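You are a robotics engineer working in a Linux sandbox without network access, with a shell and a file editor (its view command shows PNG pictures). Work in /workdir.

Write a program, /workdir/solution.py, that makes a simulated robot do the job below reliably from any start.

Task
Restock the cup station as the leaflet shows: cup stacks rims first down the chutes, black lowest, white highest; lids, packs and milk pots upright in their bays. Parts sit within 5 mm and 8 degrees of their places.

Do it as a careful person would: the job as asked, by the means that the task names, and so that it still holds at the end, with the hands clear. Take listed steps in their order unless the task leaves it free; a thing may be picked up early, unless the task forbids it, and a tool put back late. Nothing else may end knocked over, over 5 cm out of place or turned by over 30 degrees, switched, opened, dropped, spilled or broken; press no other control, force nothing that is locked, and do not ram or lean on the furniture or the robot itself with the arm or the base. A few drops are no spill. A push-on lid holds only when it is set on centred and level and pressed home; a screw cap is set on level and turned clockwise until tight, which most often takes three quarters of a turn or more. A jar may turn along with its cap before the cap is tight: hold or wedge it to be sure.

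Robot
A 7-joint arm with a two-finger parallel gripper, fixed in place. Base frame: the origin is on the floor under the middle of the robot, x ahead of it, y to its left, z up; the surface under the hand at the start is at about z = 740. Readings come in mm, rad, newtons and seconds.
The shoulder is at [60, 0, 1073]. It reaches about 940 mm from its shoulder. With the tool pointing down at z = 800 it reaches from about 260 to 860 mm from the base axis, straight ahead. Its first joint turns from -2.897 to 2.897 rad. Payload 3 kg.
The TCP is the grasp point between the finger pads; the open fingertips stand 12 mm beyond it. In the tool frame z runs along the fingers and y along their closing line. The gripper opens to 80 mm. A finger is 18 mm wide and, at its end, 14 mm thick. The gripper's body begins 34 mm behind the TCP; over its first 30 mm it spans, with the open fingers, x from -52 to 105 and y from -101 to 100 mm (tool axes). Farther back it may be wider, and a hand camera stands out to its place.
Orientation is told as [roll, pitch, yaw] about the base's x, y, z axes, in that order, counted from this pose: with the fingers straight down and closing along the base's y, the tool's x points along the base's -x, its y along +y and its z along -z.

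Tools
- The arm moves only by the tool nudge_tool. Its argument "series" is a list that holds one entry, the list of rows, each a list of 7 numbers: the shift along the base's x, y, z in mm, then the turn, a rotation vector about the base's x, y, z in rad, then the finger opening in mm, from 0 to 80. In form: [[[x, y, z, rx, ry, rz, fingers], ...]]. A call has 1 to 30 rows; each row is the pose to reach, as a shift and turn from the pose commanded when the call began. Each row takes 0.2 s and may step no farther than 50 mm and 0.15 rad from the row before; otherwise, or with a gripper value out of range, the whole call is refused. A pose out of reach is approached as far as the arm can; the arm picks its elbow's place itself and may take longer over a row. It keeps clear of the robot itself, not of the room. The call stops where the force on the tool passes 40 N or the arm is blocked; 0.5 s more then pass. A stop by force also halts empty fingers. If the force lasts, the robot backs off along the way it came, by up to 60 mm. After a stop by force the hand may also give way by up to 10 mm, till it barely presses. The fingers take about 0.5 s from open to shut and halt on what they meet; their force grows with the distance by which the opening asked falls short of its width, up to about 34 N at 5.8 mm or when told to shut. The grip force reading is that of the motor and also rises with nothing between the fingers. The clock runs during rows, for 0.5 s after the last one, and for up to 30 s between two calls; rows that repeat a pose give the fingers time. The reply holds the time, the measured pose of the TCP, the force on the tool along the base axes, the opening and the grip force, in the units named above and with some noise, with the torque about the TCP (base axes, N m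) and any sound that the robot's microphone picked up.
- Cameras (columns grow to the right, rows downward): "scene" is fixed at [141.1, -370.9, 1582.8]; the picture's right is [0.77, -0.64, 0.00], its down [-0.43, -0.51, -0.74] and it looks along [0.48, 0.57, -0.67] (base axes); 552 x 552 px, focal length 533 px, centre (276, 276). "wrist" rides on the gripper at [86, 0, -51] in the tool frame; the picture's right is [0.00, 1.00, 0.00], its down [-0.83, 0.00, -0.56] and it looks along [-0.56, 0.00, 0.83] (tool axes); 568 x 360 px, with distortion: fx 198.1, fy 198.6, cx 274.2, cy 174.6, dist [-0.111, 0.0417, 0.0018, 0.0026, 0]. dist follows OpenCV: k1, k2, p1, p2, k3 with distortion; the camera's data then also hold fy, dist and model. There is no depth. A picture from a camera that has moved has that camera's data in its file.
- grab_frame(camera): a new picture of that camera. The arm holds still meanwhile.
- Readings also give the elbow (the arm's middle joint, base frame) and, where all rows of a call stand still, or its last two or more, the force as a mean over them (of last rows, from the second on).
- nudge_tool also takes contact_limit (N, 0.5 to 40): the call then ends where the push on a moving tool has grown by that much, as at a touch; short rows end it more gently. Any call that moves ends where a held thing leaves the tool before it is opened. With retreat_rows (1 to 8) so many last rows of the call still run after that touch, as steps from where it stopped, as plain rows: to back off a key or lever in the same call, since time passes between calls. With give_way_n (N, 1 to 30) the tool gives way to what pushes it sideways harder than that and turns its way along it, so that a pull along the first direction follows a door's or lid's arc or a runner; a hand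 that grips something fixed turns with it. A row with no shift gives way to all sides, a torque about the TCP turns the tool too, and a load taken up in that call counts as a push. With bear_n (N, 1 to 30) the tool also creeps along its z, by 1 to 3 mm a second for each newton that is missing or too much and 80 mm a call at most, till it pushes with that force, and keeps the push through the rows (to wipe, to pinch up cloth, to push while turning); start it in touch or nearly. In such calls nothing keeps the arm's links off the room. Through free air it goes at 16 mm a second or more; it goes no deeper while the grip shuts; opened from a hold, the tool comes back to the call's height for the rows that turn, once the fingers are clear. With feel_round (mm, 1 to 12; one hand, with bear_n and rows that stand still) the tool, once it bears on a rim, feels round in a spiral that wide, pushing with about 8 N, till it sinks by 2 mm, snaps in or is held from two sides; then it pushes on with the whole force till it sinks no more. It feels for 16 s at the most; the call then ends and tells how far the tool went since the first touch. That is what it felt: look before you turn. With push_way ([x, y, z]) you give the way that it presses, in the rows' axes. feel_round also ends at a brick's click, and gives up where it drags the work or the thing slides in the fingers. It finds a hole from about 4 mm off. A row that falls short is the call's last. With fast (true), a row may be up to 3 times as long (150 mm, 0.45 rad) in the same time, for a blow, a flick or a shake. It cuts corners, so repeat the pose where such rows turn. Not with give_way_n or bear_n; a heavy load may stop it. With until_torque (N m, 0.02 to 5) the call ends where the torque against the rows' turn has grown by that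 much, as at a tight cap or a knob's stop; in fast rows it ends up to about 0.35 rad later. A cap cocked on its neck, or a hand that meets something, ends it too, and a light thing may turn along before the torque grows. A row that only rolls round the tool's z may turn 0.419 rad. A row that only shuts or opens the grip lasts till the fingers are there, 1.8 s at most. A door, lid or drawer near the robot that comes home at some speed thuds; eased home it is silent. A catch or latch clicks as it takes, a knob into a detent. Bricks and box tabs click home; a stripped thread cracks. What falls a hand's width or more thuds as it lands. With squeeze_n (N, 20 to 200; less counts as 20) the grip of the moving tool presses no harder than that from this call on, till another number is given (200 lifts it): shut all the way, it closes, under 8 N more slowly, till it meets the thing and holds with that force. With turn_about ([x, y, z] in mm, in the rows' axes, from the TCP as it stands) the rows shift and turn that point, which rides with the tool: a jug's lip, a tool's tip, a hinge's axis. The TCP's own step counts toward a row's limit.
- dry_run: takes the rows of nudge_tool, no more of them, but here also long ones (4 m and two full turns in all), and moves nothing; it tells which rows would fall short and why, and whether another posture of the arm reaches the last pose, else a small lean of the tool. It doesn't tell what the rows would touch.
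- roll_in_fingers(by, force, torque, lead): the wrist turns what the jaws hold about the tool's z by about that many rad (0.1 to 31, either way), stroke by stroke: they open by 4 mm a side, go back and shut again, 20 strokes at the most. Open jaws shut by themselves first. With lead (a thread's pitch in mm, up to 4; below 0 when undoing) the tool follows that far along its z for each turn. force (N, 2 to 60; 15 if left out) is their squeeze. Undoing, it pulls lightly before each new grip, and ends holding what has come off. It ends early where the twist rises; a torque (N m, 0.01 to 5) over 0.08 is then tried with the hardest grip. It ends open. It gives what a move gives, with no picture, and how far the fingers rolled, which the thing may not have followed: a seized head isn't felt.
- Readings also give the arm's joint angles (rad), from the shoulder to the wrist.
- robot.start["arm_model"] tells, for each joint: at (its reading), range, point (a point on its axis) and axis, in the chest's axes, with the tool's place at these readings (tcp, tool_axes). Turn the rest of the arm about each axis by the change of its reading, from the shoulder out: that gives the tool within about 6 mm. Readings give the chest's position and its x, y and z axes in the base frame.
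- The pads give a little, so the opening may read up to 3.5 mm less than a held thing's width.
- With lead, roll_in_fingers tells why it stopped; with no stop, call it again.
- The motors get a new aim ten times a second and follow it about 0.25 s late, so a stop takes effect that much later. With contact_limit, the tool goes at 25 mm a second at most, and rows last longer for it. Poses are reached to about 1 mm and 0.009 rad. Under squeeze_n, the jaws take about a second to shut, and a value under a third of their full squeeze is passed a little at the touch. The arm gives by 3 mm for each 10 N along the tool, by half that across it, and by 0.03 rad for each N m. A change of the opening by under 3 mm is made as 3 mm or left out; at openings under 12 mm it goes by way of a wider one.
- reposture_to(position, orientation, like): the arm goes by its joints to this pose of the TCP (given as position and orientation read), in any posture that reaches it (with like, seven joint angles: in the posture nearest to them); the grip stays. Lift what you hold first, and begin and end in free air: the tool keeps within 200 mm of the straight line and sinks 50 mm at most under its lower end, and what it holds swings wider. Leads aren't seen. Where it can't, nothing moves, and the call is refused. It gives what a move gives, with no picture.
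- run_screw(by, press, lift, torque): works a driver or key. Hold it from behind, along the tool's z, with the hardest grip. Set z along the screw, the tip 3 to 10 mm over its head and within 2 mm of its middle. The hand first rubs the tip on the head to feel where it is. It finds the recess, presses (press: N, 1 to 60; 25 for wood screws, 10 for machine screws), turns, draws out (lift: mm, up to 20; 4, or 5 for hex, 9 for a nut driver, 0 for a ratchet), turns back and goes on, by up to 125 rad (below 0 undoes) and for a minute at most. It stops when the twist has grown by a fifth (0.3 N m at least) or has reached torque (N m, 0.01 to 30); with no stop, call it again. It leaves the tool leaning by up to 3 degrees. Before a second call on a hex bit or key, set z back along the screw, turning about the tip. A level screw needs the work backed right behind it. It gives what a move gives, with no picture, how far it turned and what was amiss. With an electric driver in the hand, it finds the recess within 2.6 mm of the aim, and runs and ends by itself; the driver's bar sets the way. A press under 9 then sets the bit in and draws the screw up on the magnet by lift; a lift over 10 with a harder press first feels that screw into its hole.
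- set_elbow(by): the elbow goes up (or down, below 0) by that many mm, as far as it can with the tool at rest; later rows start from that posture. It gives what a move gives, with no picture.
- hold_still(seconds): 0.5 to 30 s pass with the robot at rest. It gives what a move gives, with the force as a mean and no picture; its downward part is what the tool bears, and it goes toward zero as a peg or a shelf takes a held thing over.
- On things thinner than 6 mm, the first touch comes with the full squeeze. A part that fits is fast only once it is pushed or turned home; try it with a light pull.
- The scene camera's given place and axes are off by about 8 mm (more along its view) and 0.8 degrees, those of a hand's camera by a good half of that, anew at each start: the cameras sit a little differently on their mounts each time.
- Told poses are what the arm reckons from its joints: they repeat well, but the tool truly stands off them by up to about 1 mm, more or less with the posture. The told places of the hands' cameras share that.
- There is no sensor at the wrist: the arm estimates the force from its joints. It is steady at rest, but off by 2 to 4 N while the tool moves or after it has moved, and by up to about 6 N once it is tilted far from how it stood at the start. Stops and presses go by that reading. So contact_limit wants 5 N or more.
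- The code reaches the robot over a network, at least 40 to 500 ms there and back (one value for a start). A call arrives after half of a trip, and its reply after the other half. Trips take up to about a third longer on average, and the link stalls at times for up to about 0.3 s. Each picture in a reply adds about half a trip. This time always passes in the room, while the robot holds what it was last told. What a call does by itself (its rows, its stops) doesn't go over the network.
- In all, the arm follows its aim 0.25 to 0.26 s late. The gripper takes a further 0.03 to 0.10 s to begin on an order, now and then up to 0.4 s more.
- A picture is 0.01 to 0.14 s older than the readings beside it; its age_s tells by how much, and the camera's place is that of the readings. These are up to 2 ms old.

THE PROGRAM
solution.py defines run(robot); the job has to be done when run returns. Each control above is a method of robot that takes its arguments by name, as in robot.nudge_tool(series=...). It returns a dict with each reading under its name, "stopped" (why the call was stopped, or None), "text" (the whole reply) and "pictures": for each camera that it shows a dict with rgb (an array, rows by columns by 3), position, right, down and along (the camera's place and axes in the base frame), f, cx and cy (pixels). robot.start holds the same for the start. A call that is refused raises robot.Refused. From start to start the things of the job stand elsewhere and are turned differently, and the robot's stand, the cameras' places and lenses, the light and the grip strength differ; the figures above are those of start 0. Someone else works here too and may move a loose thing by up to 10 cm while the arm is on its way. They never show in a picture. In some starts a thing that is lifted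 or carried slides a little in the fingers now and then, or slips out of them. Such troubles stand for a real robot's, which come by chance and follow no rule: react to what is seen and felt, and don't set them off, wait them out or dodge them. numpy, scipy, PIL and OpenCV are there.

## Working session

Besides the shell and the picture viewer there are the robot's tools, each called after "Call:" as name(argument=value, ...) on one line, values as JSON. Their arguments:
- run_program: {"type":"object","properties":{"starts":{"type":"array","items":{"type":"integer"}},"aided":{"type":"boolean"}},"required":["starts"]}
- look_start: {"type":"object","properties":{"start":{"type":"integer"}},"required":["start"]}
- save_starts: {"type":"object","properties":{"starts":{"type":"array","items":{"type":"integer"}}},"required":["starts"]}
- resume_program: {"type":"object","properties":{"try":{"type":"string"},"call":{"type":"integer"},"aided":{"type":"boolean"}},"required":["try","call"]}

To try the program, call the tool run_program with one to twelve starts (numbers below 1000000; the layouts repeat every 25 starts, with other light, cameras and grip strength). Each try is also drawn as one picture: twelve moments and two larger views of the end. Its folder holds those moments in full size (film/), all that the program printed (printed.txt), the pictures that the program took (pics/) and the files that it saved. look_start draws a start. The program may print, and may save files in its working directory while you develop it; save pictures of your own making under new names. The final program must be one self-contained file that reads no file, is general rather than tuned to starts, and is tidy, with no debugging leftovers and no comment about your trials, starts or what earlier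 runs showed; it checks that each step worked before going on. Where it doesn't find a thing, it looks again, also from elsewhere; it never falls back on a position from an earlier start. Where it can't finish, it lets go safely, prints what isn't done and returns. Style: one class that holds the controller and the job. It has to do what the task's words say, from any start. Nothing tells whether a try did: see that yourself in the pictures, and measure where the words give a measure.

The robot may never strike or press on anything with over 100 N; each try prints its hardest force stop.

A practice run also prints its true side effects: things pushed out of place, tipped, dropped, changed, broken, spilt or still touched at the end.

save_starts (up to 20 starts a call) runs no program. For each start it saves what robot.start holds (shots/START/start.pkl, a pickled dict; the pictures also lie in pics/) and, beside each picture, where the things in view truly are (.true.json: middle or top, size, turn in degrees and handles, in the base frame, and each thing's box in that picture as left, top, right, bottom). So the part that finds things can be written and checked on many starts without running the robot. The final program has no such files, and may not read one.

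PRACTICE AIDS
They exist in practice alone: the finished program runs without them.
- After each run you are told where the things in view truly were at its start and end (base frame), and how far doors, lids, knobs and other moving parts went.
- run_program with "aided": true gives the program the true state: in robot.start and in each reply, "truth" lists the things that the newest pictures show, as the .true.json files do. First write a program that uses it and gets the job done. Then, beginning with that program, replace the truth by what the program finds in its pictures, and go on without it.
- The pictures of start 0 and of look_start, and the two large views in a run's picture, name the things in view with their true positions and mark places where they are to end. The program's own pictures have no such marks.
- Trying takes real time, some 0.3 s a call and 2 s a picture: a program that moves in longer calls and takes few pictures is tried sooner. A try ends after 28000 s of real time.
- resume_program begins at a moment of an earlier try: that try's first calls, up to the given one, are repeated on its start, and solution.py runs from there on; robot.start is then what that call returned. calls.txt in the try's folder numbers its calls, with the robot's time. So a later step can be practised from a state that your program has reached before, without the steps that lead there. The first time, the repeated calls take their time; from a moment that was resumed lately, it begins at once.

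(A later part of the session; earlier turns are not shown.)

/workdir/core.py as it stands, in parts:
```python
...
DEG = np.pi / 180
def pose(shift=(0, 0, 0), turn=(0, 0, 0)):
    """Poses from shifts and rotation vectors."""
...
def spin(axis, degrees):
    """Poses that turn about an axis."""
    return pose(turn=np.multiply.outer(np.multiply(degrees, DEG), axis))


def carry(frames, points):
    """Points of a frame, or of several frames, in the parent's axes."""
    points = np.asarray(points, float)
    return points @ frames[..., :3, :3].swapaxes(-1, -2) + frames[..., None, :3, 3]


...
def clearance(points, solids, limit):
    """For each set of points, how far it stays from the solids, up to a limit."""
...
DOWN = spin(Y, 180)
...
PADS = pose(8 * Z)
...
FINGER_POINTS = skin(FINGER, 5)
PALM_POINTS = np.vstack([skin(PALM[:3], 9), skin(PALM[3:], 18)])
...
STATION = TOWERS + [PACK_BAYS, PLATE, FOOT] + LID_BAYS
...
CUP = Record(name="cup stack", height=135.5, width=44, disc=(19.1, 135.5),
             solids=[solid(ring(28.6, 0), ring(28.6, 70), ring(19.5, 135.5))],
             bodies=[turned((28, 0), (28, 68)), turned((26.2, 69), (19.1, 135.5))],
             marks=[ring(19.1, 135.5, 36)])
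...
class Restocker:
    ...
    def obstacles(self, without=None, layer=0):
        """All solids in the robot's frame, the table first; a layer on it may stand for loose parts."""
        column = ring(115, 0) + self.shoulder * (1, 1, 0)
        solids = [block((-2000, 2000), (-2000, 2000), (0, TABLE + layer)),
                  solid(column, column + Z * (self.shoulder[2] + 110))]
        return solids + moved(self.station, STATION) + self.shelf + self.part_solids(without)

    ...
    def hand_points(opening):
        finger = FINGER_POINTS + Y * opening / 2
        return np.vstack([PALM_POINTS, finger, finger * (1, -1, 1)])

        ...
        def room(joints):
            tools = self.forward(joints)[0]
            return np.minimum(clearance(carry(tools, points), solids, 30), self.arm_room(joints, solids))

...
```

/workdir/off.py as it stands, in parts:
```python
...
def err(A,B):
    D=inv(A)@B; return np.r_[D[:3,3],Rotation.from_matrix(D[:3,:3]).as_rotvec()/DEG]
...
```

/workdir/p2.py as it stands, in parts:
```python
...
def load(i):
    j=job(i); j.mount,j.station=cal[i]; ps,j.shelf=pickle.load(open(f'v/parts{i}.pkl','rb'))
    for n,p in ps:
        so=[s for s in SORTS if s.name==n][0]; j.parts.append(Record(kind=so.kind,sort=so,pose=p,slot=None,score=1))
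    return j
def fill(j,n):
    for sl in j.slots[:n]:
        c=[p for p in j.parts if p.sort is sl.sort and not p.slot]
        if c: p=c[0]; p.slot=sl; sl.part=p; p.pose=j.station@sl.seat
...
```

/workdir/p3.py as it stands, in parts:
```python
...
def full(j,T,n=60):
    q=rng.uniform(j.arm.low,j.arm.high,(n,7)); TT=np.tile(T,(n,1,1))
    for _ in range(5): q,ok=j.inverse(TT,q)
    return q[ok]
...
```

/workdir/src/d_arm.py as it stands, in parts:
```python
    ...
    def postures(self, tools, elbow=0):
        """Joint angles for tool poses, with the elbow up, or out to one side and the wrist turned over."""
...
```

View /workdir/v/a.png

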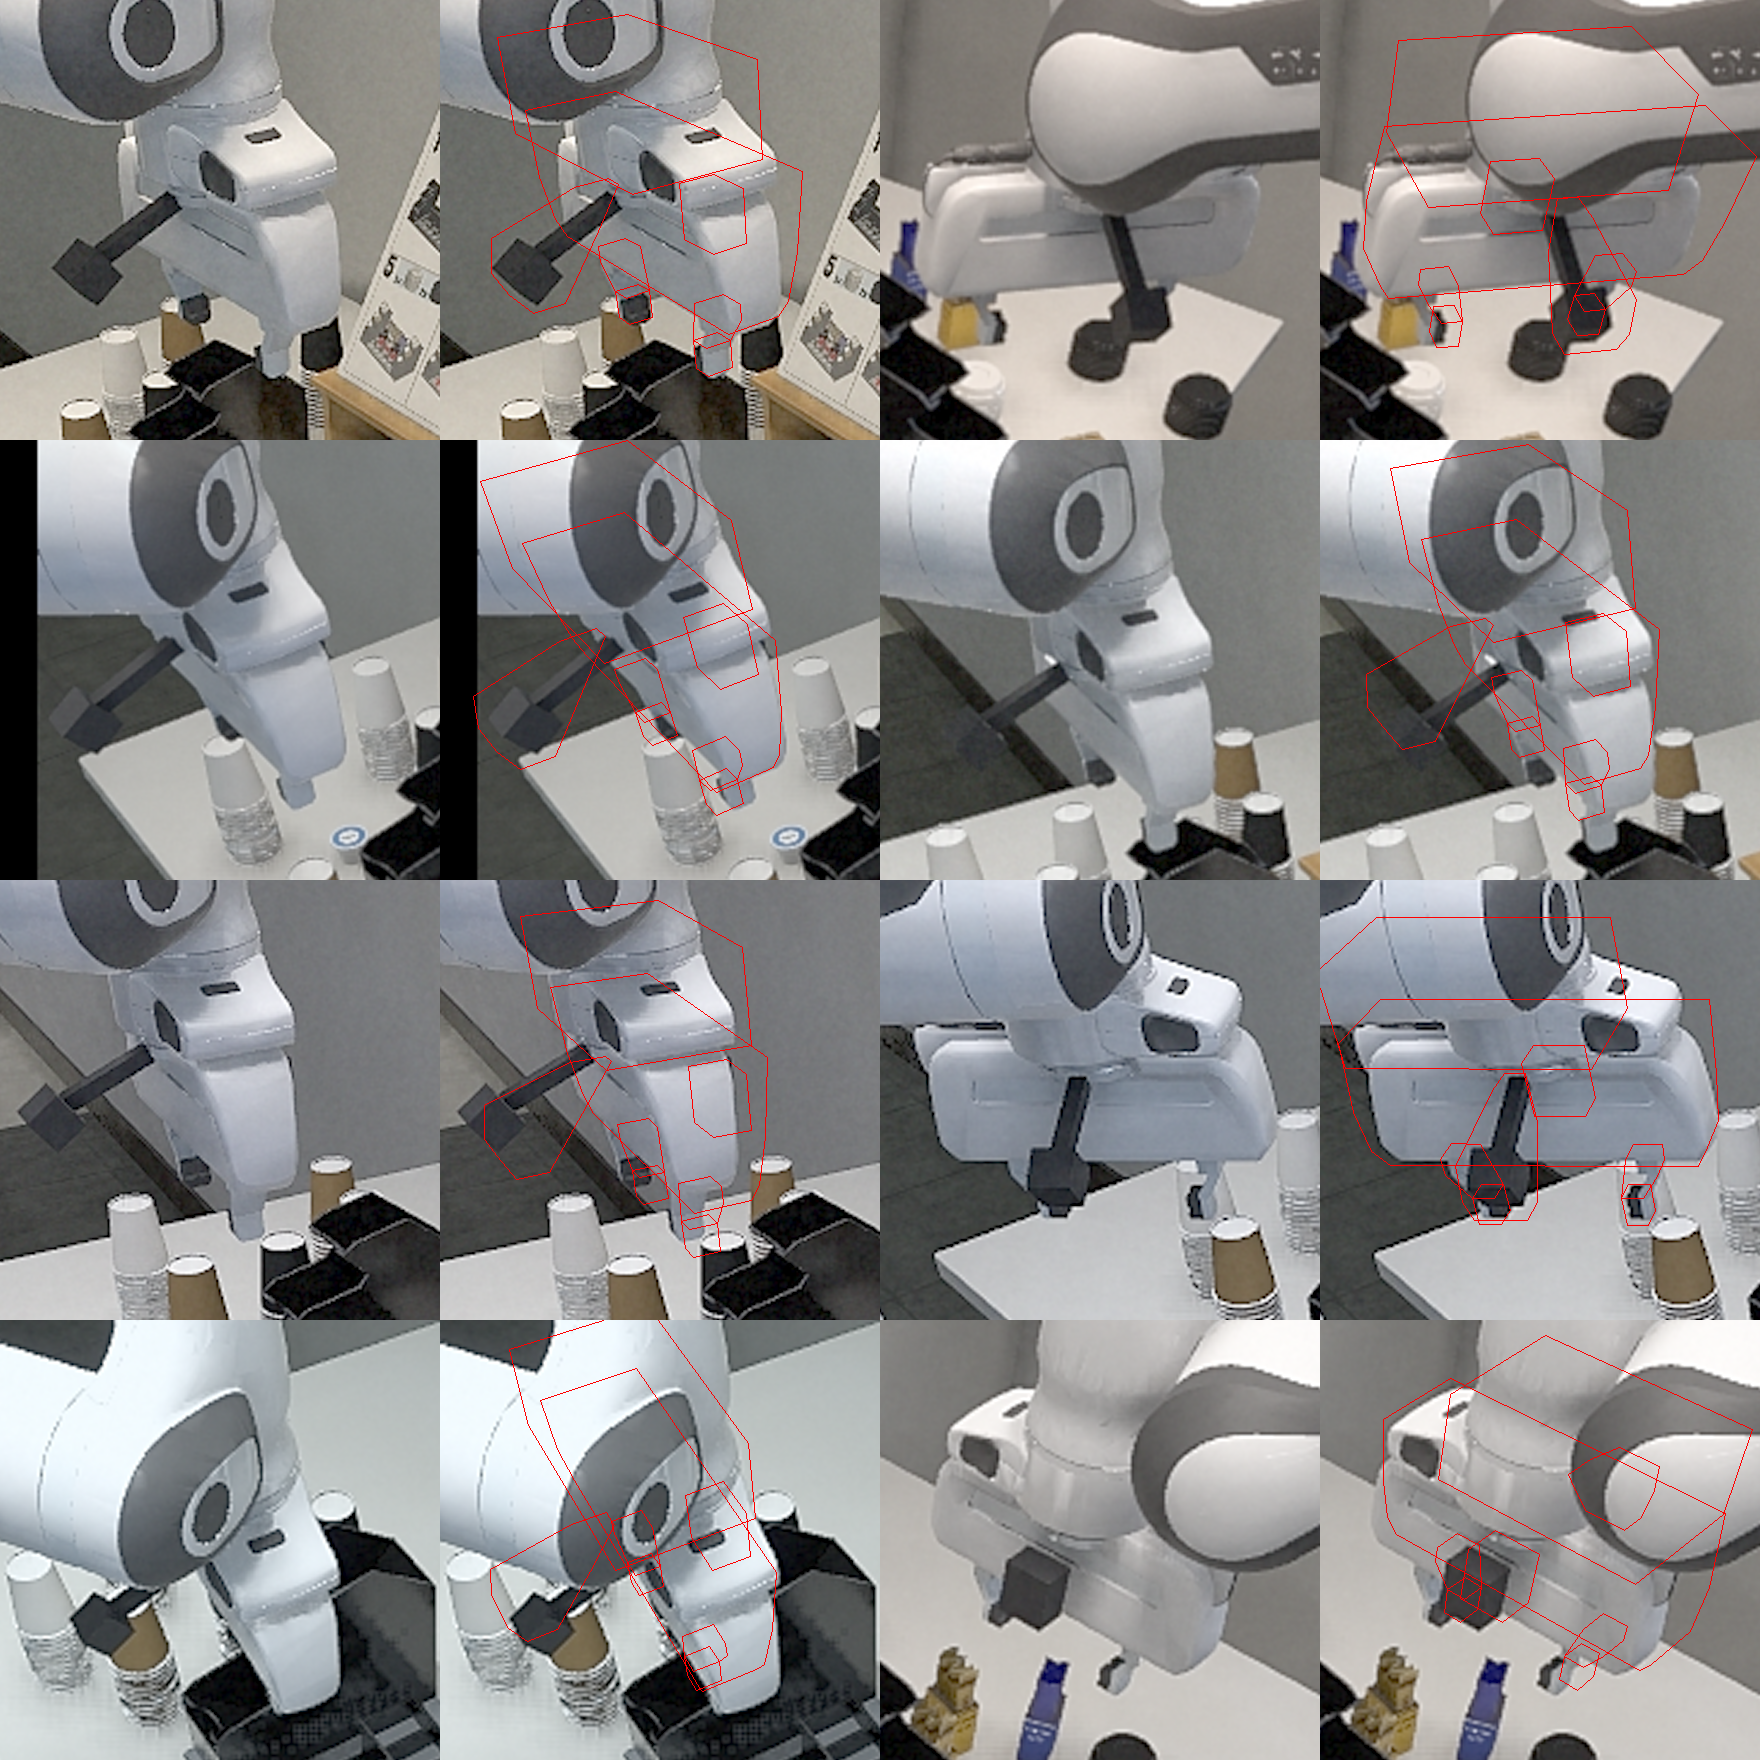

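```bash
cd /workdir; cat > p6.py <<'E'
from p2 import *
print(len(PALM_POINTS),len(FINGER_POINTS),[len(s.planes) for s in STATION],len(CUP.solids[0].planes))
cases=[(4,187,147),(7,175,143),(9,143,151),(10,163,152),(8,220,156),(8,273,256),(6,-9,154),(6,220,150),(6,257,264),(6,323,268),(4,247,132),(12,389,258)]
for i,x,y in cases[int(sys.argv[1])::2]:
    j=load(i); fill(j,6); p=min(j.parts,key=lambda p:norm(carry(inv(j.station),[p.pose[:3,3]])[0,:2]-(x,y)))
    j.parts=[q for q in j.parts if q.slot or q is p]
    S=j.obstacles(p); t=time.time(); res={}
    for roll in (0,12,-12):
      P=np.array(list(product((74,86,95),range(0,360,15),(-60,-45,-35,-25,-15,0,15,25,35,45,60,80))),float)
      T=p.pose@pose(np.outer(P[:,0],Z))@spin(Z,P[:,1])@spin(Y,P[:,2])@spin(X,roll)@DOWN@inv(PADS)
      q,ok=j.postures(T); room=np.full(len(T),-9.)
      w=np.minimum(37*np.abs(np.cos(P[:,1]*DEG))+23*np.abs(np.sin(P[:,1]*DEG)),23/np.maximum(np.abs(np.sin(P[:,1]*DEG)),.01)+18*np.abs(np.cos(P[:,1]*DEG)/np.maximum(np.abs(np.sin(P[:,1]*DEG)),.01))).round()
      for ww in np.unique(w):
          m=ok&(w==ww)
          if m.any(): room[m]=clearance(carry(T[m],j.hand_points(ww+10)),S,12)
      o=np.argsort(-room)[:4]; res[roll]=[(*P[k].astype(int).tolist(),round(float(room[k]),1)) for k in o]
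    print(i,x,y,'yaw',err(j.station,p.pose)[5].round(),round(time.time()-t)); [print('   ',k,v) for k,v in res.items()]
E
export OMP_NUM_THREADS=1; (python3 p6.py 0 > v/p1a.txt 2>&1 &  python3 p6.py 1 > v/p1b.txt 2>&1; wait); cat v/p1a.txt v/p1b.txt
```

```text
1175 178 [30, 31, 31, 30, 31, 31, 26, 26, 26, 26, 26, 26, 26, 26] 58
4 187 147 yaw -97.0 1
    0 [(95, 135, 0, -5.1), (86, 300, 45, -5.1), (86, 60, 45, -5.1), (86, 315, 45, -5.1)]
    12 [(95, 210, 0, -4.8), (86, 90, 45, -5.0), (95, 285, 80, -5.0), (86, 285, 80, -5.0)]
    -12 [(74, 45, 35, -5.1), (95, 90, -25, -5.1), (86, 75, -35, -5.1), (74, 240, 15, -5.2)]
9 143 151 yaw -167.0 1
    0 [(95, 240, 0, 2.1), (86, 240, 0, -0.1), (95, 240, 15, -1.2), (74, 240, 0, -1.3)]
    12 [(95, 60, 15, -4.3), (95, 75, 15, -4.3), (86, 75, 15, -4.5), (95, 225, 15, -4.5)]
    -12 [(95, 240, 0, 5.2), (86, 240, 0, 1.6), (86, 255, -15, -2.2), (95, 255, -15, -2.2)]
8 220 156 yaw -168.0 1
    0 [(95, 270, 0, 9.2), (86, 270, 0, 7.2), (74, 270, 0, 5.8), (74, 150, 45, 1.1)]
    12 [(95, 270, 0, 12.0), (86, 270, 0, 9.4), (74, 270, 0, 5.3), (95, 255, 0, 4.4)]
    -12 [(95, 75, 0, 6.4), (74, 75, 0, 6.4), (86, 75, 0, 6.4), (95, 75, 15, 5.7)]
6 -9 154 yaw 99.0 1
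    0 [(74, 165, 35, 12.0), (74, 180, 35, 12.0), (74, 0, -15, 12.0), (74, 345, -15, 12.0)]
    12 [(95, 345, -15, 12.0), (95, 345, -25, 12.0), (95, 180, 45, 12.0), (95, 180, 35, 12.0)]
    -12 [(86, 165, 45, 12.0), (86, 165, 25, 12.0), (86, 165, 35, 12.0), (95, 0, -25, 12.0)]
6 257 264 yaw -174.0 1
    0 [(95, 315, -60, -0.4), (95, 135, 60, -0.4), (86, 315, -45, -1.0), (86, 135, 45, -1.0)]
    12 [(74, 300, -60, 4.2), (86, 150, 45, 4.0), (95, 300, -60, 1.2), (95, 150, 45, 1.1)]
    -12 [(86, 330, -25, 6.2), (86, 330, -35, 5.4), (86, 330, -45, 4.7), (74, 120, 60, 3.0)]
4 247 132 yaw -161.0 1
    0 [(74, 150, 35, 12.0), (74, 135, 80, 12.0), (74, 135, 60, 12.0), (74, 135, 45, 12.0)]
    12 [(86, 315, -25, 12.0), (86, 255, 15, 12.0), (86, 300, -60, 12.0), (95, 240, 0, 12.0)]
    -12 [(95, 120, 80, 12.0), (95, 135, 80, 12.0), (95, 120, 60, 12.0), (86, 135, 25, 12.0)]
1175 178 [30, 31, 31, 30, 31, 31, 26, 26, 26, 26, 26, 26, 26, 26] 58
7 175 143 yaw -100.0 1
    0 [(95, 225, 15, -1.7), (95, 195, 25, -4.6), (95, 210, 25, -4.7), (74, 285, -45, -5.0)]
    12 [(95, 225, 15, -0.3), (95, 180, 25, -3.2), (95, 165, 25, -3.9), (95, 225, 0, -3.9)]
    -12 [(95, 345, -25, -1.0), (95, 330, -15, -1.1), (95, 345, -15, -1.2), (95, 210, 25, -1.7)]
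10 163 152 yaw -174.0 1
    0 [(95, 300, 15, -2.0), (95, 240, 15, -2.4), (74, 60, -15, -5.0), (86, 150, 45, -5.1)]
    12 [(95, 300, 0, -2.0), (95, 225, 15, -3.5), (95, 300, 15, -3.6), (95, 285, 15, -3.6)]
    -12 [(95, 240, 0, 0.4), (95, 45, -15, -3.5), (95, 240, -15, -3.9), (86, 240, 0, -4.0)]
8 273 256 yaw 123.0 1
    0 [(95, 165, 45, 2.1), (95, 345, -45, 0.7), (86, 165, 45, -1.2), (86, 345, -45, -1.5)]
    12 [(95, 330, -60, 4.0), (95, 330, -45, 0.3), (95, 180, 35, -0.4), (95, 180, 45, -2.8)]
    -12 [(95, 0, -35, -1.6), (95, 0, -45, -2.7), (95, 150, 80, -5.0), (74, 0, -60, -5.1)]
6 220 150 yaw 48.0 1
    0 [(95, 210, -15, 7.9), (74, 285, 80, 6.0), (86, 210, -15, 4.6), (74, 120, -45, 4.2)]
    12 [(95, 45, 0, 12.0), (86, 45, 0, 12.0), (74, 45, 0, 10.9), (74, 105, -60, 6.8)]
    -12 [(95, 210, -15, 8.6), (74, 285, 60, 7.1), (74, 285, 80, 6.4), (86, 210, -15, 6.3)]
6 323 268 yaw -144.0 1
    0 [(95, 240, -25, 12.0), (95, 255, -60, 12.0), (95, 255, -35, 12.0), (95, 255, -45, 12.0)]
    12 [(95, 240, -45, 12.0), (95, 240, -35, 12.0), (95, 255, -60, 12.0), (95, 195, -15, 12.0)]
    -12 [(74, 45, 25, 12.0), (74, 45, 35, 12.0), (74, 60, 80, 12.0), (95, 285, -60, 12.0)]
12 389 258 yaw 112.0 1
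    0 [(95, 300, -60, 12.0), (95, 285, -35, 12.0), (95, 300, -35, 12.0), (95, 300, -45, 12.0)]
    12 [(95, 285, -60, 12.0), (95, 285, -45, 12.0), (95, 285, -35, 12.0), (95, 285, -25, 12.0)]
    -12 [(95, 315, -25, 12.0), (95, 315, -35, 12.0), (95, 315, -45, 12.0), (95, 315, -60, 12.0)]
```

Call:
run_program(starts=[13,14,15,16,17,18,19,20,21,22,23,24], aided=true)

```text
start 13: the program ran to its end; ended at 49 s after 32 calls; force stops 0; side effects: none; picture: runs/010_start13/film.png
truly, at the start (base frame, mm): cup station middle [490.0, 402.0, 837.0], turned -43.0 degrees; black espresso cup stack middle [296.0, 631.0, 808.0], turned -52.0 degrees; brown espresso cup stack middle [239.0, 733.0, 808.0], turned -66.0 degrees; white espresso cup stack middle [76.0, 580.0, 808.0], turned -44.0 degrees; black espresso cup stack middle [344.0, 754.0, 808.0], turned 106.0 degrees; brown espresso cup stack middle [170.0, 535.0, 808.0], turned -66.0 degrees; white espresso cup stack middle [181.0, 663.0, 808.0], turned -31.0 degrees; black espresso lid stack middle [644.0, 16.0, 763.0], turned -52.0 degrees; white espresso lid stack middle [567.0, 112.0, 763.0], turned -45.0 degrees; black espresso lid stack middle [468.0, 97.0, 763.0], turned -44.0 degrees; stirrer pack middle [806.0, 289.0, 789.0], turned 125.0 degrees; stirrer pack middle [771.0, 198.0, 789.0], turned -163.0 degrees; sugar pack middle [715.0, 237.0, 789.0], turned -52.0 degrees; sugar pack middle [716.0, 65.0, 789.0], turned -88.0 degrees; coffee pack middle [569.0, -39.0, 789.0], turned -57.0 degrees; coffee pack middle [849.0, 91.0, 789.0], turned -140.0 degrees
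truly, at the end (base frame, mm): cup station middle [490.0, 402.0, 837.0], turned -43.0 degrees; black espresso cup stack middle [296.0, 631.0, 808.0], turned -52.0 degrees; brown espresso cup stack middle [239.0, 733.0, 808.0], turned -66.0 degrees; white espresso cup stack middle [76.0, 580.0, 808.0], turned -44.0 degrees; black espresso cup stack middle [344.0, 754.0, 808.0], turned 106.0 degrees; brown espresso cup stack middle [170.0, 535.0, 808.0], turned -66.0 degrees; white espresso cup stack middle [181.0, 663.0, 808.0], turned -31.0 degrees; black espresso lid stack middle [644.0, 16.0, 763.0], turned -52.0 degrees; white espresso lid stack middle [567.0, 112.0, 763.0], turned -45.0 degrees; black espresso lid stack middle [468.0, 97.0, 763.0], turned -44.0 degrees; stirrer pack middle [806.0, 289.0, 789.0], turned 125.0 degrees; stirrer pack middle [771.0, 198.0, 789.0], turned -163.0 degrees; sugar pack middle [715.0, 237.0, 789.0], turned -52.0 degrees; sugar pack middle [716.0, 65.0, 789.0], turned -88.0 degrees; coffee pack middle [569.0, -39.0, 789.0], turned -57.0 degrees; coffee pack middle [849.0, 91.0, 789.0], turned -140.0 degrees
[1, 1, 1, 1, 1, 1, 1, 1, 1, 1, 1, 1, 1, 1, 1] 36 48.4

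start 14: the program ran to its end; ended at 50 s after 35 calls; force stops 0; side effects: none; picture: runs/010_start14/film.png
truly, at the start (base frame, mm): cup station middle [474.0, 250.0, 837.0], turned -90.0 degrees; black espresso cup stack middle [560.0, 537.0, 808.0], turned -87.0 degrees; brown espresso cup stack middle [684.0, 672.0, 808.0], turned -56.0 degrees; white espresso cup stack middle [360.0, 640.0, 808.0], turned -56.0 degrees; black espresso cup stack middle [645.0, 536.0, 808.0], turned 171.0 degrees; brown espresso cup stack middle [423.0, 521.0, 808.0], turned -88.0 degrees; white espresso cup stack middle [479.0, 618.0, 808.0], turned -103.0 degrees; black espresso lid stack middle [323.0, -165.0, 763.0], turned -165.0 degrees; white espresso lid stack middle [383.0, -71.0, 763.0], turned -95.0 degrees; black espresso lid stack middle [291.0, -72.0, 763.0], turned -74.0 degrees; stirrer pack middle [619.0, -4.0, 789.0], turned -180.0 degrees; stirrer pack middle [452.0, 5.0, 789.0], turned 91.0 degrees; sugar pack middle [642.0, -128.0, 789.0], turned -54.0 degrees; sugar pack middle [508.0, -76.0, 789.0], turned 10.0 degrees; coffee pack middle [276.0, 44.0, 789.0], turned -90.0 degrees; coffee pack middle [480.0, -157.0, 789.0], turned 157.0 degrees
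truly, at the end (base frame, mm): cup station middle [474.0, 250.0, 837.0], turned -90.0 degrees; black espresso cup stack middle [560.0, 537.0, 808.0], turned -87.0 degrees; brown espresso cup stack middle [684.0, 672.0, 808.0], turned -56.0 degrees; white espresso cup stack middle [360.0, 640.0, 808.0], turned -56.0 degrees; black espresso cup stack middle [645.0, 536.0, 808.0], turned 171.0 degrees; brown espresso cup stack middle [423.0, 521.0, 808.0], turned -88.0 degrees; white espresso cup stack middle [479.0, 618.0, 808.0], turned -103.0 degrees; black espresso lid stack middle [323.0, -165.0, 763.0], turned -165.0 degrees; white espresso lid stack middle [383.0, -71.0, 763.0], turned -95.0 degrees; black espresso lid stack middle [291.0, -72.0, 763.0], turned -74.0 degrees; stirrer pack middle [619.0, -4.0, 789.0], turned -180.0 degrees; stirrer pack middle [452.0, 5.0, 789.0], turned 91.0 degrees; sugar pack middle [642.0, -128.0, 789.0], turned -54.0 degrees; sugar pack middle [508.0, -76.0, 789.0], turned 10.0 degrees; coffee pack middle [276.0, 44.0, 789.0], turned -90.0 degrees; coffee pack middle [480.0, -157.0, 789.0], turned 157.0 degrees
[1, 1, 1, 1, 1, 1, 1, 1, 1, 1, 1, 1, 1, 1, 1] 43 50.3

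start 15: the program ran to its end; ended at 47 s after 34 calls; force stops 0; side effects: none; picture: runs/010_start15/film.png
truly, at the start (base frame, mm): cup station middle [454.0, 461.0, 837.0], turned -53.0 degrees; black espresso cup stack middle [235.0, 642.0, 808.0], turned -48.0 degrees; brown espresso cup stack middle [309.0, 793.0, 808.0], turned -65.0 degrees; white espresso cup stack middle [80.0, 638.0, 808.0], turned -47.0 degrees; black espresso cup stack middle [154.0, 844.0, 808.0], turned -79.0 degrees; brown espresso cup stack middle [158.0, 592.0, 808.0], turned -55.0 degrees; white espresso cup stack middle [159.0, 712.0, 808.0], turned -61.0 degrees; black espresso lid stack middle [650.0, 110.0, 763.0], turned -73.0 degrees; white espresso lid stack middle [589.0, 176.0, 763.0], turned -46.0 degrees; black espresso lid stack middle [546.0, 80.0, 763.0], turned -51.0 degrees; stirrer pack middle [672.0, 266.0, 789.0], turned -6.0 degrees; stirrer pack middle [447.0, 223.0, 789.0], turned 50.0 degrees; sugar pack middle [857.0, 245.0, 789.0], turned -92.0 degrees; sugar pack middle [771.0, 336.0, 789.0], turned 12.0 degrees; coffee pack middle [386.0, 260.0, 789.0], turned 86.0 degrees; coffee pack middle [726.0, 57.0, 789.0], turned 39.0 degrees
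truly, at the end (base frame, mm): cup station middle [454.0, 461.0, 837.0], turned -53.0 degrees; black espresso cup stack middle [235.0, 642.0, 808.0], turned -48.0 degrees; brown espresso cup stack middle [309.0, 793.0, 808.0], turned -65.0 degrees; white espresso cup stack middle [80.0, 638.0, 808.0], turned -47.0 degrees; black espresso cup stack middle [154.0, 844.0, 808.0], turned -79.0 degrees; brown espresso cup stack middle [158.0, 592.0, 808.0], turned -55.0 degrees; white espresso cup stack middle [159.0, 712.0, 808.0], turned -61.0 degrees; black espresso lid stack middle [650.0, 110.0, 763.0], turned -73.0 degrees; white espresso lid stack middle [589.0, 176.0, 763.0], turned -46.0 degrees; black espresso lid stack middle [546.0, 80.0, 763.0], turned -51.0 degrees; stirrer pack middle [672.0, 266.0, 789.0], turned -6.0 degrees; stirrer pack middle [447.0, 223.0, 789.0], turned 50.0 degrees; sugar pack middle [857.0, 245.0, 789.0], turned -92.0 degrees; sugar pack middle [771.0, 336.0, 789.0], turned 12.0 degrees; coffee pack middle [386.0, 260.0, 789.0], turned 86.0 degrees; coffee pack middle [726.0, 57.0, 789.0], turned 39.0 degrees
[1, 1, 1, 1, 1, 1, 1, 1, 1, 1, 1, 1, 1, 1, 1] 42 47.4

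start 16: the program ran to its end; ended at 45 s after 32 calls; force stops 0; side effects: none; picture: runs/010_start16/film.png
truly, at the start (base frame, mm): cup station middle [461.0, 407.0, 837.0], turned -44.0 degrees; black espresso cup stack middle [266.0, 583.0, 808.0], turned -36.0 degrees; brown espresso cup stack middle [102.0, 698.0, 808.0], turned 28.0 degrees; white espresso cup stack middle [128.0, 438.0, 808.0], turned -38.0 degrees; black espresso cup stack middle [317.0, 687.0, 808.0], turned -113.0 degrees; brown espresso cup stack middle [170.0, 544.0, 808.0], turned -51.0 degrees; white espresso cup stack middle [209.0, 655.0, 808.0], turned -33.0 degrees; black espresso lid stack middle [728.0, 63.0, 763.0], turned -43.0 degrees; white espresso lid stack middle [578.0, 106.0, 763.0], turned -52.0 degrees; black espresso lid stack middle [480.0, 73.0, 763.0], turned -44.0 degrees; stirrer pack middle [585.0, -64.0, 789.0], turned 33.0 degrees; stirrer pack middle [654.0, 137.0, 789.0], turned 62.0 degrees; sugar pack middle [718.0, -26.0, 789.0], turned 43.0 degrees; sugar pack middle [904.0, 209.0, 789.0], turned 96.0 degrees; coffee pack middle [448.0, 214.0, 789.0], turned -132.0 degrees; coffee pack middle [803.0, 252.0, 789.0], turned 35.0 degrees
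truly, at the end (base frame, mm): cup station middle [461.0, 407.0, 837.0], turned -44.0 degrees; black espresso cup stack middle [266.0, 583.0, 808.0], turned -36.0 degrees; white espresso cup stack middle [128.0, 438.0, 808.0], turned -38.0 degrees; black espresso cup stack middle [317.0, 687.0, 808.0], turned -113.0 degrees; brown espresso cup stack middle [170.0, 544.0, 808.0], turned -51.0 degrees; white espresso cup stack middle [209.0, 655.0, 808.0], turned -33.0 degrees; black espresso lid stack middle [728.0, 63.0, 763.0], turned -43.0 degrees; white espresso lid stack middle [578.0, 106.0, 763.0], turned -52.0 degrees; black espresso lid stack middle [480.0, 73.0, 763.0], turned -44.0 degrees; stirrer pack middle [585.0, -64.0, 789.0], turned 33.0 degrees; stirrer pack middle [654.0, 137.0, 789.0], turned 62.0 degrees; sugar pack middle [718.0, -26.0, 789.0], turned 43.0 degrees; sugar pack middle [904.0, 209.0, 789.0], turned 96.0 degrees; coffee pack middle [448.0, 214.0, 789.0], turned -132.0 degrees; coffee pack middle [803.0, 252.0, 789.0], turned 35.0 degrees; milk pot middle [427.0, 127.0, 753.0], turned 170.0 degrees
[1, 1, 1, 1, 1, 1, 1, 1, 1, 1, 1, 1, 1, 1, 1] 42 44.5

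start 17: the program ran to its end; ended at 49 s after 32 calls; force stops 0; side effects: none; picture: runs/010_start17/film.png
truly, at the start (base frame, mm): cup station middle [462.0, 375.0, 837.0], turned -44.0 degrees; black espresso cup stack middle [266.0, 580.0, 808.0], turned 33.0 degrees; brown espresso cup stack middle [315.0, 717.0, 808.0], turned -37.0 degrees; white espresso cup stack middle [111.0, 612.0, 808.0], turned -42.0 degrees; black espresso cup stack middle [235.0, 846.0, 808.0], turned 134.0 degrees; brown espresso cup stack middle [205.0, 497.0, 808.0], turned -54.0 degrees; white espresso cup stack middle [187.0, 688.0, 808.0], turned -61.0 degrees; black espresso lid stack middle [688.0, -33.0, 763.0], turned -92.0 degrees; white espresso lid stack middle [570.0, 103.0, 763.0], turned -45.0 degrees; black espresso lid stack middle [561.0, -12.0, 763.0], turned 66.0 degrees; stirrer pack middle [861.0, 122.0, 789.0], turned 119.0 degrees; stirrer pack middle [811.0, 183.0, 789.0], turned 101.0 degrees; sugar pack middle [717.0, 90.0, 789.0], turned 51.0 degrees; sugar pack middle [660.0, 194.0, 789.0], turned -77.0 degrees; coffee pack middle [903.0, 205.0, 789.0], turned -57.0 degrees; coffee pack middle [791.0, 308.0, 789.0], turned 169.0 degrees
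truly, at the end (base frame, mm): cup station middle [462.0, 375.0, 837.0], turned -44.0 degrees; black espresso cup stack middle [266.0, 580.0, 808.0], turned 33.0 degrees; white espresso cup stack middle [111.0, 612.0, 808.0], turned -42.0 degrees; brown espresso cup stack middle [205.0, 497.0, 808.0], turned -54.0 degrees; white espresso cup stack middle [187.0, 688.0, 808.0], turned -61.0 degrees; black espresso lid stack middle [688.0, -33.0, 763.0], turned -92.0 degrees; white espresso lid stack middle [570.0, 103.0, 763.0], turned -45.0 degrees; black espresso lid stack middle [561.0, -12.0, 763.0], turned 66.0 degrees; stirrer pack middle [861.0, 122.0, 789.0], turned 119.0 degrees; stirrer pack middle [811.0, 183.0, 789.0], turned 101.0 degrees; sugar pack middle [717.0, 90.0, 789.0], turned 51.0 degrees; sugar pack middle [660.0, 194.0, 789.0], turned -77.0 degrees; coffee pack middle [903.0, 205.0, 789.0], turned -57.0 degrees; coffee pack middle [791.0, 308.0, 789.0], turned 169.0 degrees; milk pot middle [168.0, 391.0, 753.0], turned -73.0 degrees; milk pot middle [210.0, 315.0, 753.0], turned 31.0 degrees
[1, 1, 1, 1, 1, 1, 1, 1, 1, 1, 1, 1, 1, 1, 1] 31 48.6

start 18: the program ran to its end; ended at 54 s after 36 calls; force stops 0; side effects: none; picture: runs/010_start18/film.png
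truly, at the start (base frame, mm): cup station middle [473.0, 151.0, 837.0], turned -91.0 degrees; black espresso cup stack middle [498.0, 421.0, 808.0], turned -89.0 degrees; brown espresso cup stack middle [599.0, 558.0, 808.0], turned -108.0 degrees; white espresso cup stack middle [319.0, 511.0, 808.0], turned 54.0 degrees; black espresso cup stack middle [708.0, 437.0, 808.0], turned 143.0 degrees; brown espresso cup stack middle [407.0, 419.0, 808.0], turned -112.0 degrees; white espresso cup stack middle [511.0, 533.0, 808.0], turned -110.0 degrees; black espresso lid stack middle [417.0, -273.0, 763.0], turned -54.0 degrees; white espresso lid stack middle [445.0, -118.0, 763.0], turned -78.0 degrees; black espresso lid stack middle [350.0, -147.0, 763.0], turned -114.0 degrees; stirrer pack middle [307.0, -256.0, 789.0], turned -145.0 degrees; stirrer pack middle [646.0, -256.0, 789.0], turned 55.0 degrees; sugar pack middle [734.0, -234.0, 789.0], turned -76.0 degrees; sugar pack middle [631.0, 154.0, 789.0], turned -7.0 degrees; coffee pack middle [736.0, -122.0, 789.0], turned 77.0 degrees; coffee pack middle [549.0, -246.0, 789.0], turned -43.0 degrees
truly, at the end (base frame, mm): cup station middle [473.0, 151.0, 837.0], turned -91.0 degrees; black espresso cup stack middle [498.0, 421.0, 808.0], turned -89.0 degrees; brown espresso cup stack middle [599.0, 558.0, 808.0], turned -108.0 degrees; white espresso cup stack middle [319.0, 511.0, 808.0], turned 54.0 degrees; black espresso cup stack middle [708.0, 437.0, 808.0], turned 143.0 degrees; brown espresso cup stack middle [407.0, 419.0, 808.0], turned -112.0 degrees; white espresso cup stack middle [511.0, 533.0, 808.0], turned -110.0 degrees; black espresso lid stack middle [417.0, -273.0, 763.0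], turned -54.0 degrees; white espresso lid stack middle [445.0, -118.0, 763.0], turned -78.0 degrees; black espresso lid stack middle [350.0, -147.0, 763.0], turned -114.0 degrees; stirrer pack middle [307.0, -256.0, 789.0], turned -145.0 degrees; stirrer pack middle [646.0, -256.0, 789.0], turned 55.0 degrees; sugar pack middle [734.0, -234.0, 789.0], turned -76.0 degrees; sugar pack middle [631.0, 154.0, 789.0], turned -7.0 degrees; coffee pack middle [736.0, -122.0, 789.0], turned 77.0 degrees; coffee pack middle [549.0, -246.0, 789.0], turned -43.0 degrees
[1, 1, 1, 1, 1, 1, 1, 1, 1, 1, 1, 1, 1, 1, 1] 46 53.7

start 19: the program ran to its end; ended at 45 s after 31 calls; force stops 0; side effects: none; picture: runs/010_start19/film.png
truly, at the start (base frame, mm): cup station middle [459.0, 451.0, 837.0], turned -42.0 degrees; black espresso cup stack middle [289.0, 667.0, 808.0], turned -63.0 degrees; brown espresso cup stack middle [244.0, 784.0, 808.0], turned -61.0 degrees; white espresso cup stack middle [105.0, 623.0, 808.0], turned -42.0 degrees; black espresso cup stack middle [358.0, 795.0, 808.0], turned -65.0 degrees; brown espresso cup stack middle [174.0, 553.0, 808.0], turned -46.0 degrees; white espresso cup stack middle [161.0, 703.0, 808.0], turned -48.0 degrees; black espresso lid stack middle [837.0, 161.0, 763.0], turned -148.0 degrees; white espresso lid stack middle [430.0, 199.0, 763.0], turned -23.0 degrees; black espresso lid stack middle [517.0, 132.0, 763.0], turned -76.0 degrees; stirrer pack middle [643.0, 264.0, 789.0], turned -50.0 degrees; stirrer pack middle [731.0, 255.0, 789.0], turned -159.0 degrees; sugar pack middle [729.0, 43.0, 789.0], turned 95.0 degrees; sugar pack middle [893.0, 319.0, 789.0], turned 169.0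 degrees; coffee pack middle [683.0, 316.0, 789.0], turned -47.0 degrees; coffee pack middle [814.0, 396.0, 789.0], turned -20.0 degrees
truly, at the end (base frame, mm): cup station middle [459.0, 451.0, 837.0], turned -42.0 degrees; black espresso cup stack middle [289.0, 667.0, 808.0], turned -63.0 degrees; brown espresso cup stack middle [244.0, 784.0, 808.0], turned -61.0 degrees; white espresso cup stack middle [105.0, 623.0, 808.0], turned -42.0 degrees; black espresso cup stack middle [358.0, 795.0, 808.0], turned -65.0 degrees; brown espresso cup stack middle [174.0, 553.0, 808.0], turned -46.0 degrees; white espresso cup stack middle [161.0, 703.0, 808.0], turned -48.0 degrees; black espresso lid stack middle [837.0, 161.0, 763.0], turned -148.0 degrees; white espresso lid stack middle [430.0, 199.0, 763.0], turned -23.0 degrees; black espresso lid stack middle [517.0, 132.0, 763.0], turned -76.0 degrees; stirrer pack middle [643.0, 264.0, 789.0], turned -50.0 degrees; stirrer pack middle [731.0, 255.0, 789.0], turned -159.0 degrees; sugar pack middle [729.0, 43.0, 789.0], turned 95.0 degrees; sugar pack middle [893.0, 319.0, 789.0], turned 169.0 degrees; coffee pack middle [683.0, 316.0, 789.0], turned -47.0 degrees; coffee pack middle [814.0, 396.0, 789.0], turned -20.0 degrees
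[1, 1, 1, 1, 1, 1, 1, 1, 1, 1, 1, 1, 1, 1, 1] 30 44.6

start 20: the program ran to its end; ended at 52 s after 35 calls; force stops 0; side effects: none; picture: runs/010_start20/film.png
truly, at the start (base frame, mm): cup station middle [589.0, -229.0, 837.0], turned -137.0 degrees; black espresso cup stack middle [789.0, -42.0, 808.0], turned -121.0 degrees; brown espresso cup stack middle [961.0, -70.0, 808.0], turned -119.0 degrees; white espresso cup stack middle [811.0, 101.0, 808.0], turned -81.0 degrees; black espresso cup stack middle [928.0, -180.0, 808.0], turned -161.0 degrees; brown espresso cup stack middle [698.0, 44.0, 808.0], turned -127.0 degrees; white espresso cup stack middle [895.0, 27.0, 808.0], turned -132.0 degrees; black espresso lid stack middle [317.0, -452.0, 763.0], turned 137.0 degrees; white espresso lid stack middle [451.0, -106.0, 763.0], turned 40.0 degrees; black espresso lid stack middle [290.0, -311.0, 763.0], turned 37.0 degrees; stirrer pack middle [455.0, -485.0, 789.0], turned 112.0 degrees; stirrer pack middle [373.0, -614.0, 789.0], turned 21.0 degrees; sugar pack middle [354.0, -535.0, 789.0], turned 179.0 degrees; sugar pack middle [139.0, -441.0, 789.0], turned 175.0 degrees; coffee pack middle [504.0, -528.0, 789.0], turned -128.0 degrees; coffee pack middle [378.0, -401.0, 789.0], turned 81.0 degrees
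truly, at the end (base frame, mm): cup station middle [589.0, -229.0, 837.0], turned -137.0 degrees; black espresso cup stack middle [789.0, -42.0, 808.0], turned -121.0 degrees; brown espresso cup stack middle [961.0, -70.0, 808.0], turned -119.0 degrees; black espresso cup stack middle [928.0, -180.0, 808.0], turned -161.0 degrees; brown espresso cup stack middle [698.0, 44.0, 808.0], turned -127.0 degrees; black espresso lid stack middle [317.0, -452.0, 763.0], turned 137.0 degrees; white espresso lid stack middle [451.0, -106.0, 763.0], turned 40.0 degrees; black espresso lid stack middle [290.0, -311.0, 763.0], turned 37.0 degrees; stirrer pack middle [455.0, -485.0, 789.0], turned 112.0 degrees; stirrer pack middle [373.0, -614.0, 789.0], turned 21.0 degrees; sugar pack middle [354.0, -535.0, 789.0], turned 179.0 degrees; sugar pack middle [139.0, -441.0, 789.0], turned 175.0 degrees; coffee pack middle [504.0, -528.0, 789.0], turned -128.0 degrees; coffee pack middle [378.0, -401.0, 789.0], turned 81.0 degrees; milk pot middle [508.0, -21.0, 753.0], turned 171.0 degrees; milk pot middle [357.0, -234.0, 753.0], turned -49.0 degrees
[1, 1, 1, 1, 1, 1, 1, 1, 1, 1, 1, 1, 1, 1, 1] 32 52.1

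start 21: the program ran to its end; ended at 50 s after 36 calls; force stops 0; side effects: none; picture: runs/010_start21/film.png
truly, at the start (base frame, mm): cup station middle [507.0, 259.0, 837.0], turned -93.0 degrees; black espresso cup stack middle [485.0, 525.0, 808.0], turned -90.0 degrees; brown espresso cup stack middle [712.0, 547.0, 808.0], turned 126.0 degrees; white espresso cup stack middle [296.0, 589.0, 808.0], turned -159.0 degrees; black espresso cup stack middle [618.0, 550.0, 808.0], turned -101.0 degrees; brown espresso cup stack middle [404.0, 552.0, 808.0], turned -97.0 degrees; white espresso cup stack middle [480.0, 640.0, 808.0], turned -177.0 degrees; black espresso lid stack middle [322.0, -132.0, 763.0], turned -124.0 degrees; white espresso lid stack middle [399.0, -35.0, 763.0], turned -77.0 degrees; black espresso lid stack middle [305.0, -33.0, 763.0], turned -100.0 degrees; stirrer pack middle [526.0, -85.0, 789.0], turned 172.0 degrees; stirrer pack middle [521.0, -171.0, 789.0], turned -102.0 degrees; sugar pack middle [430.0, -125.0, 789.0], turned 121.0 degrees; sugar pack middle [622.0, -21.0, 789.0], turned -48.0 degrees; coffee pack middle [583.0, -101.0, 789.0], turned -33.0 degrees; coffee pack middle [692.0, -30.0, 789.0], turned -99.0 degrees
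truly, at the end (base frame, mm): cup station middle [507.0, 259.0, 837.0], turned -93.0 degrees; black espresso cup stack middle [485.0, 525.0, 808.0], turned -90.0 degrees; brown espresso cup stack middle [712.0, 547.0, 808.0], turned 126.0 degrees; white espresso cup stack middle [296.0, 589.0, 808.0], turned -159.0 degrees; black espresso cup stack middle [618.0, 550.0, 808.0], turned -101.0 degrees; brown espresso cup stack middle [404.0, 552.0, 808.0], turned -97.0 degrees; white espresso cup stack middle [480.0, 640.0, 808.0], turned -177.0 degrees; black espresso lid stack middle [322.0, -132.0, 763.0], turned -124.0 degrees; white espresso lid stack middle [399.0, -35.0, 763.0], turned -77.0 degrees; black espresso lid stack middle [305.0, -33.0, 763.0], turned -100.0 degrees; stirrer pack middle [526.0, -85.0, 789.0], turned 172.0 degrees; stirrer pack middle [521.0, -171.0, 789.0], turned -102.0 degrees; sugar pack middle [430.0, -125.0, 789.0], turned 121.0 degrees; sugar pack middle [622.0, -21.0, 789.0], turned -48.0 degrees; coffee pack middle [583.0, -101.0, 789.0], turned -33.0 degrees; coffee pack middle [692.0, -30.0, 789.0], turned -99.0 degrees
[1, 1, 1, 1, 1, 1, 1, 1, 1, 1, 1, 1, 1, 1, 1] 40 49.3

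start 22: the program ran to its end; ended at 58 s after 36 calls; force stops 0; side effects: none; picture: runs/010_start22/film.png
truly, at the start (base frame, mm): cup station middle [524.0, 200.0, 837.0], turned -90.0 degrees; black espresso cup stack middle [566.0, 477.0, 808.0], turned -83.0 degrees; brown espresso cup stack middle [712.0, 577.0, 808.0], turned 86.0 degrees; white espresso cup stack middle [355.0, 553.0, 808.0], turned -76.0 degrees; black espresso cup stack middle [692.0, 470.0, 808.0], turned 42.0 degrees; brown espresso cup stack middle [444.0, 478.0, 808.0], turned -80.0 degrees; white espresso cup stack middle [604.0, 559.0, 808.0], turned -104.0 degrees; black espresso lid stack middle [392.0, -216.0, 763.0], turned -49.0 degrees; white espresso lid stack middle [349.0, 203.0, 763.0], turned 104.0 degrees; black espresso lid stack middle [323.0, -115.0, 763.0], turned 97.0 degrees; stirrer pack middle [659.0, -75.0, 789.0], turned -58.0 degrees; stirrer pack middle [557.0, -291.0, 789.0], turned 178.0 degrees; sugar pack middle [723.0, -76.0, 789.0], turned 21.0 degrees; sugar pack middle [409.0, -71.0, 789.0], turned 108.0 degrees; coffee pack middle [769.0, -247.0, 789.0], turned 69.0 degrees; coffee pack middle [521.0, -214.0, 789.0], turned -122.0 degrees
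truly, at the end (base frame, mm): cup station middle [524.0, 200.0, 837.0], turned -90.0 degrees; black espresso cup stack middle [566.0, 477.0, 808.0], turned -83.0 degrees; brown espresso cup stack middle [712.0, 577.0, 808.0], turned 86.0 degrees; white espresso cup stack middle [355.0, 553.0, 808.0], turned -76.0 degrees; black espresso cup stack middle [692.0, 470.0, 808.0], turned 42.0 degrees; brown espresso cup stack middle [444.0, 478.0, 808.0], turned -80.0 degrees; white espresso cup stack middle [604.0, 559.0, 808.0], turned -104.0 degrees; black espresso lid stack middle [392.0, -216.0, 763.0], turned -49.0 degrees; white espresso lid stack middle [349.0, 203.0, 763.0], turned 104.0 degrees; black espresso lid stack middle [323.0, -115.0, 763.0], turned 97.0 degrees; stirrer pack middle [659.0, -75.0, 789.0], turned -58.0 degrees; stirrer pack middle [557.0, -291.0, 789.0], turned 178.0 degrees; sugar pack middle [723.0, -76.0, 789.0], turned 21.0 degrees; sugar pack middle [409.0, -71.0, 789.0], turned 108.0 degrees; coffee pack middle [769.0, -247.0, 789.0], turned 69.0 degrees; coffee pack middle [521.0, -214.0, 789.0], turned -122.0 degrees
[1, 1, 1, 1, 1, 1, 1, 1, 1, 1, 1, 1, 1, 1, 1] 34 57.3

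start 23: the program ran to its end; ended at 52 s after 35 calls; force stops 0; side effects: none; picture: runs/010_start23/film.png
truly, at the start (base frame, mm): cup station middle [502.0, 211.0, 837.0], turned -86.0 degrees; black espresso cup stack middle [479.0, 487.0, 808.0], turned -94.0 degrees; brown espresso cup stack middle [578.0, 646.0, 808.0], turned -127.0 degrees; white espresso cup stack middle [320.0, 560.0, 808.0], turned -12.0 degrees; black espresso cup stack middle [577.0, 500.0, 808.0], turned 28.0 degrees; brown espresso cup stack middle [377.0, 481.0, 808.0], turned -86.0 degrees; white espresso cup stack middle [415.0, 605.0, 808.0], turned -119.0 degrees; black espresso lid stack middle [384.0, -156.0, 763.0], turned -75.0 degrees; white espresso lid stack middle [397.0, -55.0, 763.0], turned -88.0 degrees; black espresso lid stack middle [285.0, -100.0, 763.0], turned -87.0 degrees; stirrer pack middle [302.0, -179.0, 789.0], turned -32.0 degrees; stirrer pack middle [658.0, -146.0, 789.0], turned 180.0 degrees; sugar pack middle [589.0, -55.0, 789.0], turned 140.0 degrees; sugar pack middle [486.0, -86.0, 789.0], turned -36.0 degrees; coffee pack middle [396.0, -263.0, 789.0], turned 136.0 degrees; coffee pack middle [498.0, -155.0, 789.0], turned 67.0 degrees
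truly, at the end (base frame, mm): cup station middle [502.0, 211.0, 837.0], turned -86.0 degrees; black espresso cup stack middle [479.0, 487.0, 808.0], turned -94.0 degrees; brown espresso cup stack middle [578.0, 646.0, 808.0], turned -127.0 degrees; white espresso cup stack middle [320.0, 560.0, 808.0], turned -12.0 degrees; black espresso cup stack middle [577.0, 500.0, 808.0], turned 28.0 degrees; white espresso cup stack middle [415.0, 605.0, 808.0], turned -119.0 degrees; black espresso lid stack middle [384.0, -156.0, 763.0], turned -75.0 degrees; white espresso lid stack middle [397.0, -55.0, 763.0], turned -88.0 degrees; black espresso lid stack middle [285.0, -100.0, 763.0], turned -87.0 degrees; stirrer pack middle [302.0, -179.0, 789.0], turned -32.0 degrees; stirrer pack middle [658.0, -146.0, 789.0], turned 180.0 degrees; sugar pack middle [589.0, -55.0, 789.0], turned 140.0 degrees; sugar pack middle [486.0, -86.0, 789.0], turned -36.0 degrees; coffee pack middle [396.0, -263.0, 789.0], turned 136.0 degrees; coffee pack middle [498.0, -155.0, 789.0], turned 67.0 degrees; milk pot middle [297.0, 9.0, 753.0], turned -172.0 degrees
[1, 1, 1, 1, 1, 1, 1, 1, 1, 1, 1, 1, 1, 1, 1] 38 51.4

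start 24: the program ran to its end; ended at 47 s after 31 calls; force stops 0; side effects: none; picture: runs/010_start24/film.png
truly, at the start (base frame, mm): cup station middle [498.0, 292.0, 837.0], turned -48.0 degrees; black espresso cup stack middle [327.0, 508.0, 808.0], turned -40.0 degrees; brown espresso cup stack middle [328.0, 662.0, 808.0], turned -50.0 degrees; white espresso cup stack middle [146.0, 525.0, 808.0], turned -176.0 degrees; black espresso cup stack middle [512.0, 691.0, 808.0], turned -35.0 degrees; brown espresso cup stack middle [228.0, 402.0, 808.0], turned -62.0 degrees; white espresso cup stack middle [251.0, 619.0, 808.0], turned 37.0 degrees; black espresso lid stack middle [750.0, -94.0, 763.0], turned 102.0 degrees; white espresso lid stack middle [697.0, 57.0, 763.0], turned -44.0 degrees; black espresso lid stack middle [646.0, -160.0, 763.0], turned -50.0 degrees; stirrer pack middle [525.0, 17.0, 789.0], turned 8.0 degrees; stirrer pack middle [790.0, 144.0, 789.0], turned -17.0 degrees; sugar pack middle [747.0, 282.0, 789.0], turned 20.0 degrees; sugar pack middle [814.0, 37.0, 789.0], turned -170.0 degrees; coffee pack middle [832.0, 208.0, 789.0], turned -133.0 degrees; coffee pack middle [892.0, 78.0, 789.0], turned 100.0 degrees
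truly, at the end (base frame, mm): cup station middle [498.0, 292.0, 837.0], turned -48.0 degrees; black espresso cup stack middle [327.0, 508.0, 808.0], turned -40.0 degrees; brown espresso cup stack middle [328.0, 662.0, 808.0], turned -50.0 degrees; white espresso cup stack middle [146.0, 525.0, 808.0], turned -176.0 degrees; black espresso cup stack middle [512.0, 691.0, 808.0], turned -35.0 degrees; brown espresso cup stack middle [228.0, 402.0, 808.0], turned -62.0 degrees; white espresso cup stack middle [251.0, 619.0, 808.0], turned 37.0 degrees; black espresso lid stack middle [750.0, -94.0, 763.0], turned 102.0 degrees; white espresso lid stack middle [697.0, 57.0, 763.0], turned -44.0 degrees; black espresso lid stack middle [646.0, -160.0, 763.0], turned -50.0 degrees; stirrer pack middle [525.0, 17.0, 789.0], turned 8.0 degrees; stirrer pack middle [790.0, 144.0, 789.0], turned -17.0 degrees; sugar pack middle [747.0, 282.0, 789.0], turned 20.0 degrees; sugar pack middle [814.0, 37.0, 789.0], turned -170.0 degrees; coffee pack middle [832.0, 208.0, 789.0], turned -133.0 degrees; coffee pack middle [892.0, 78.0, 789.0], turned 100.0 degrees
[1, 1, 1, 1, 1, 1, 1, 1, 1, 1, 1, 1, 1, 1, 1] 37 47.1
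```

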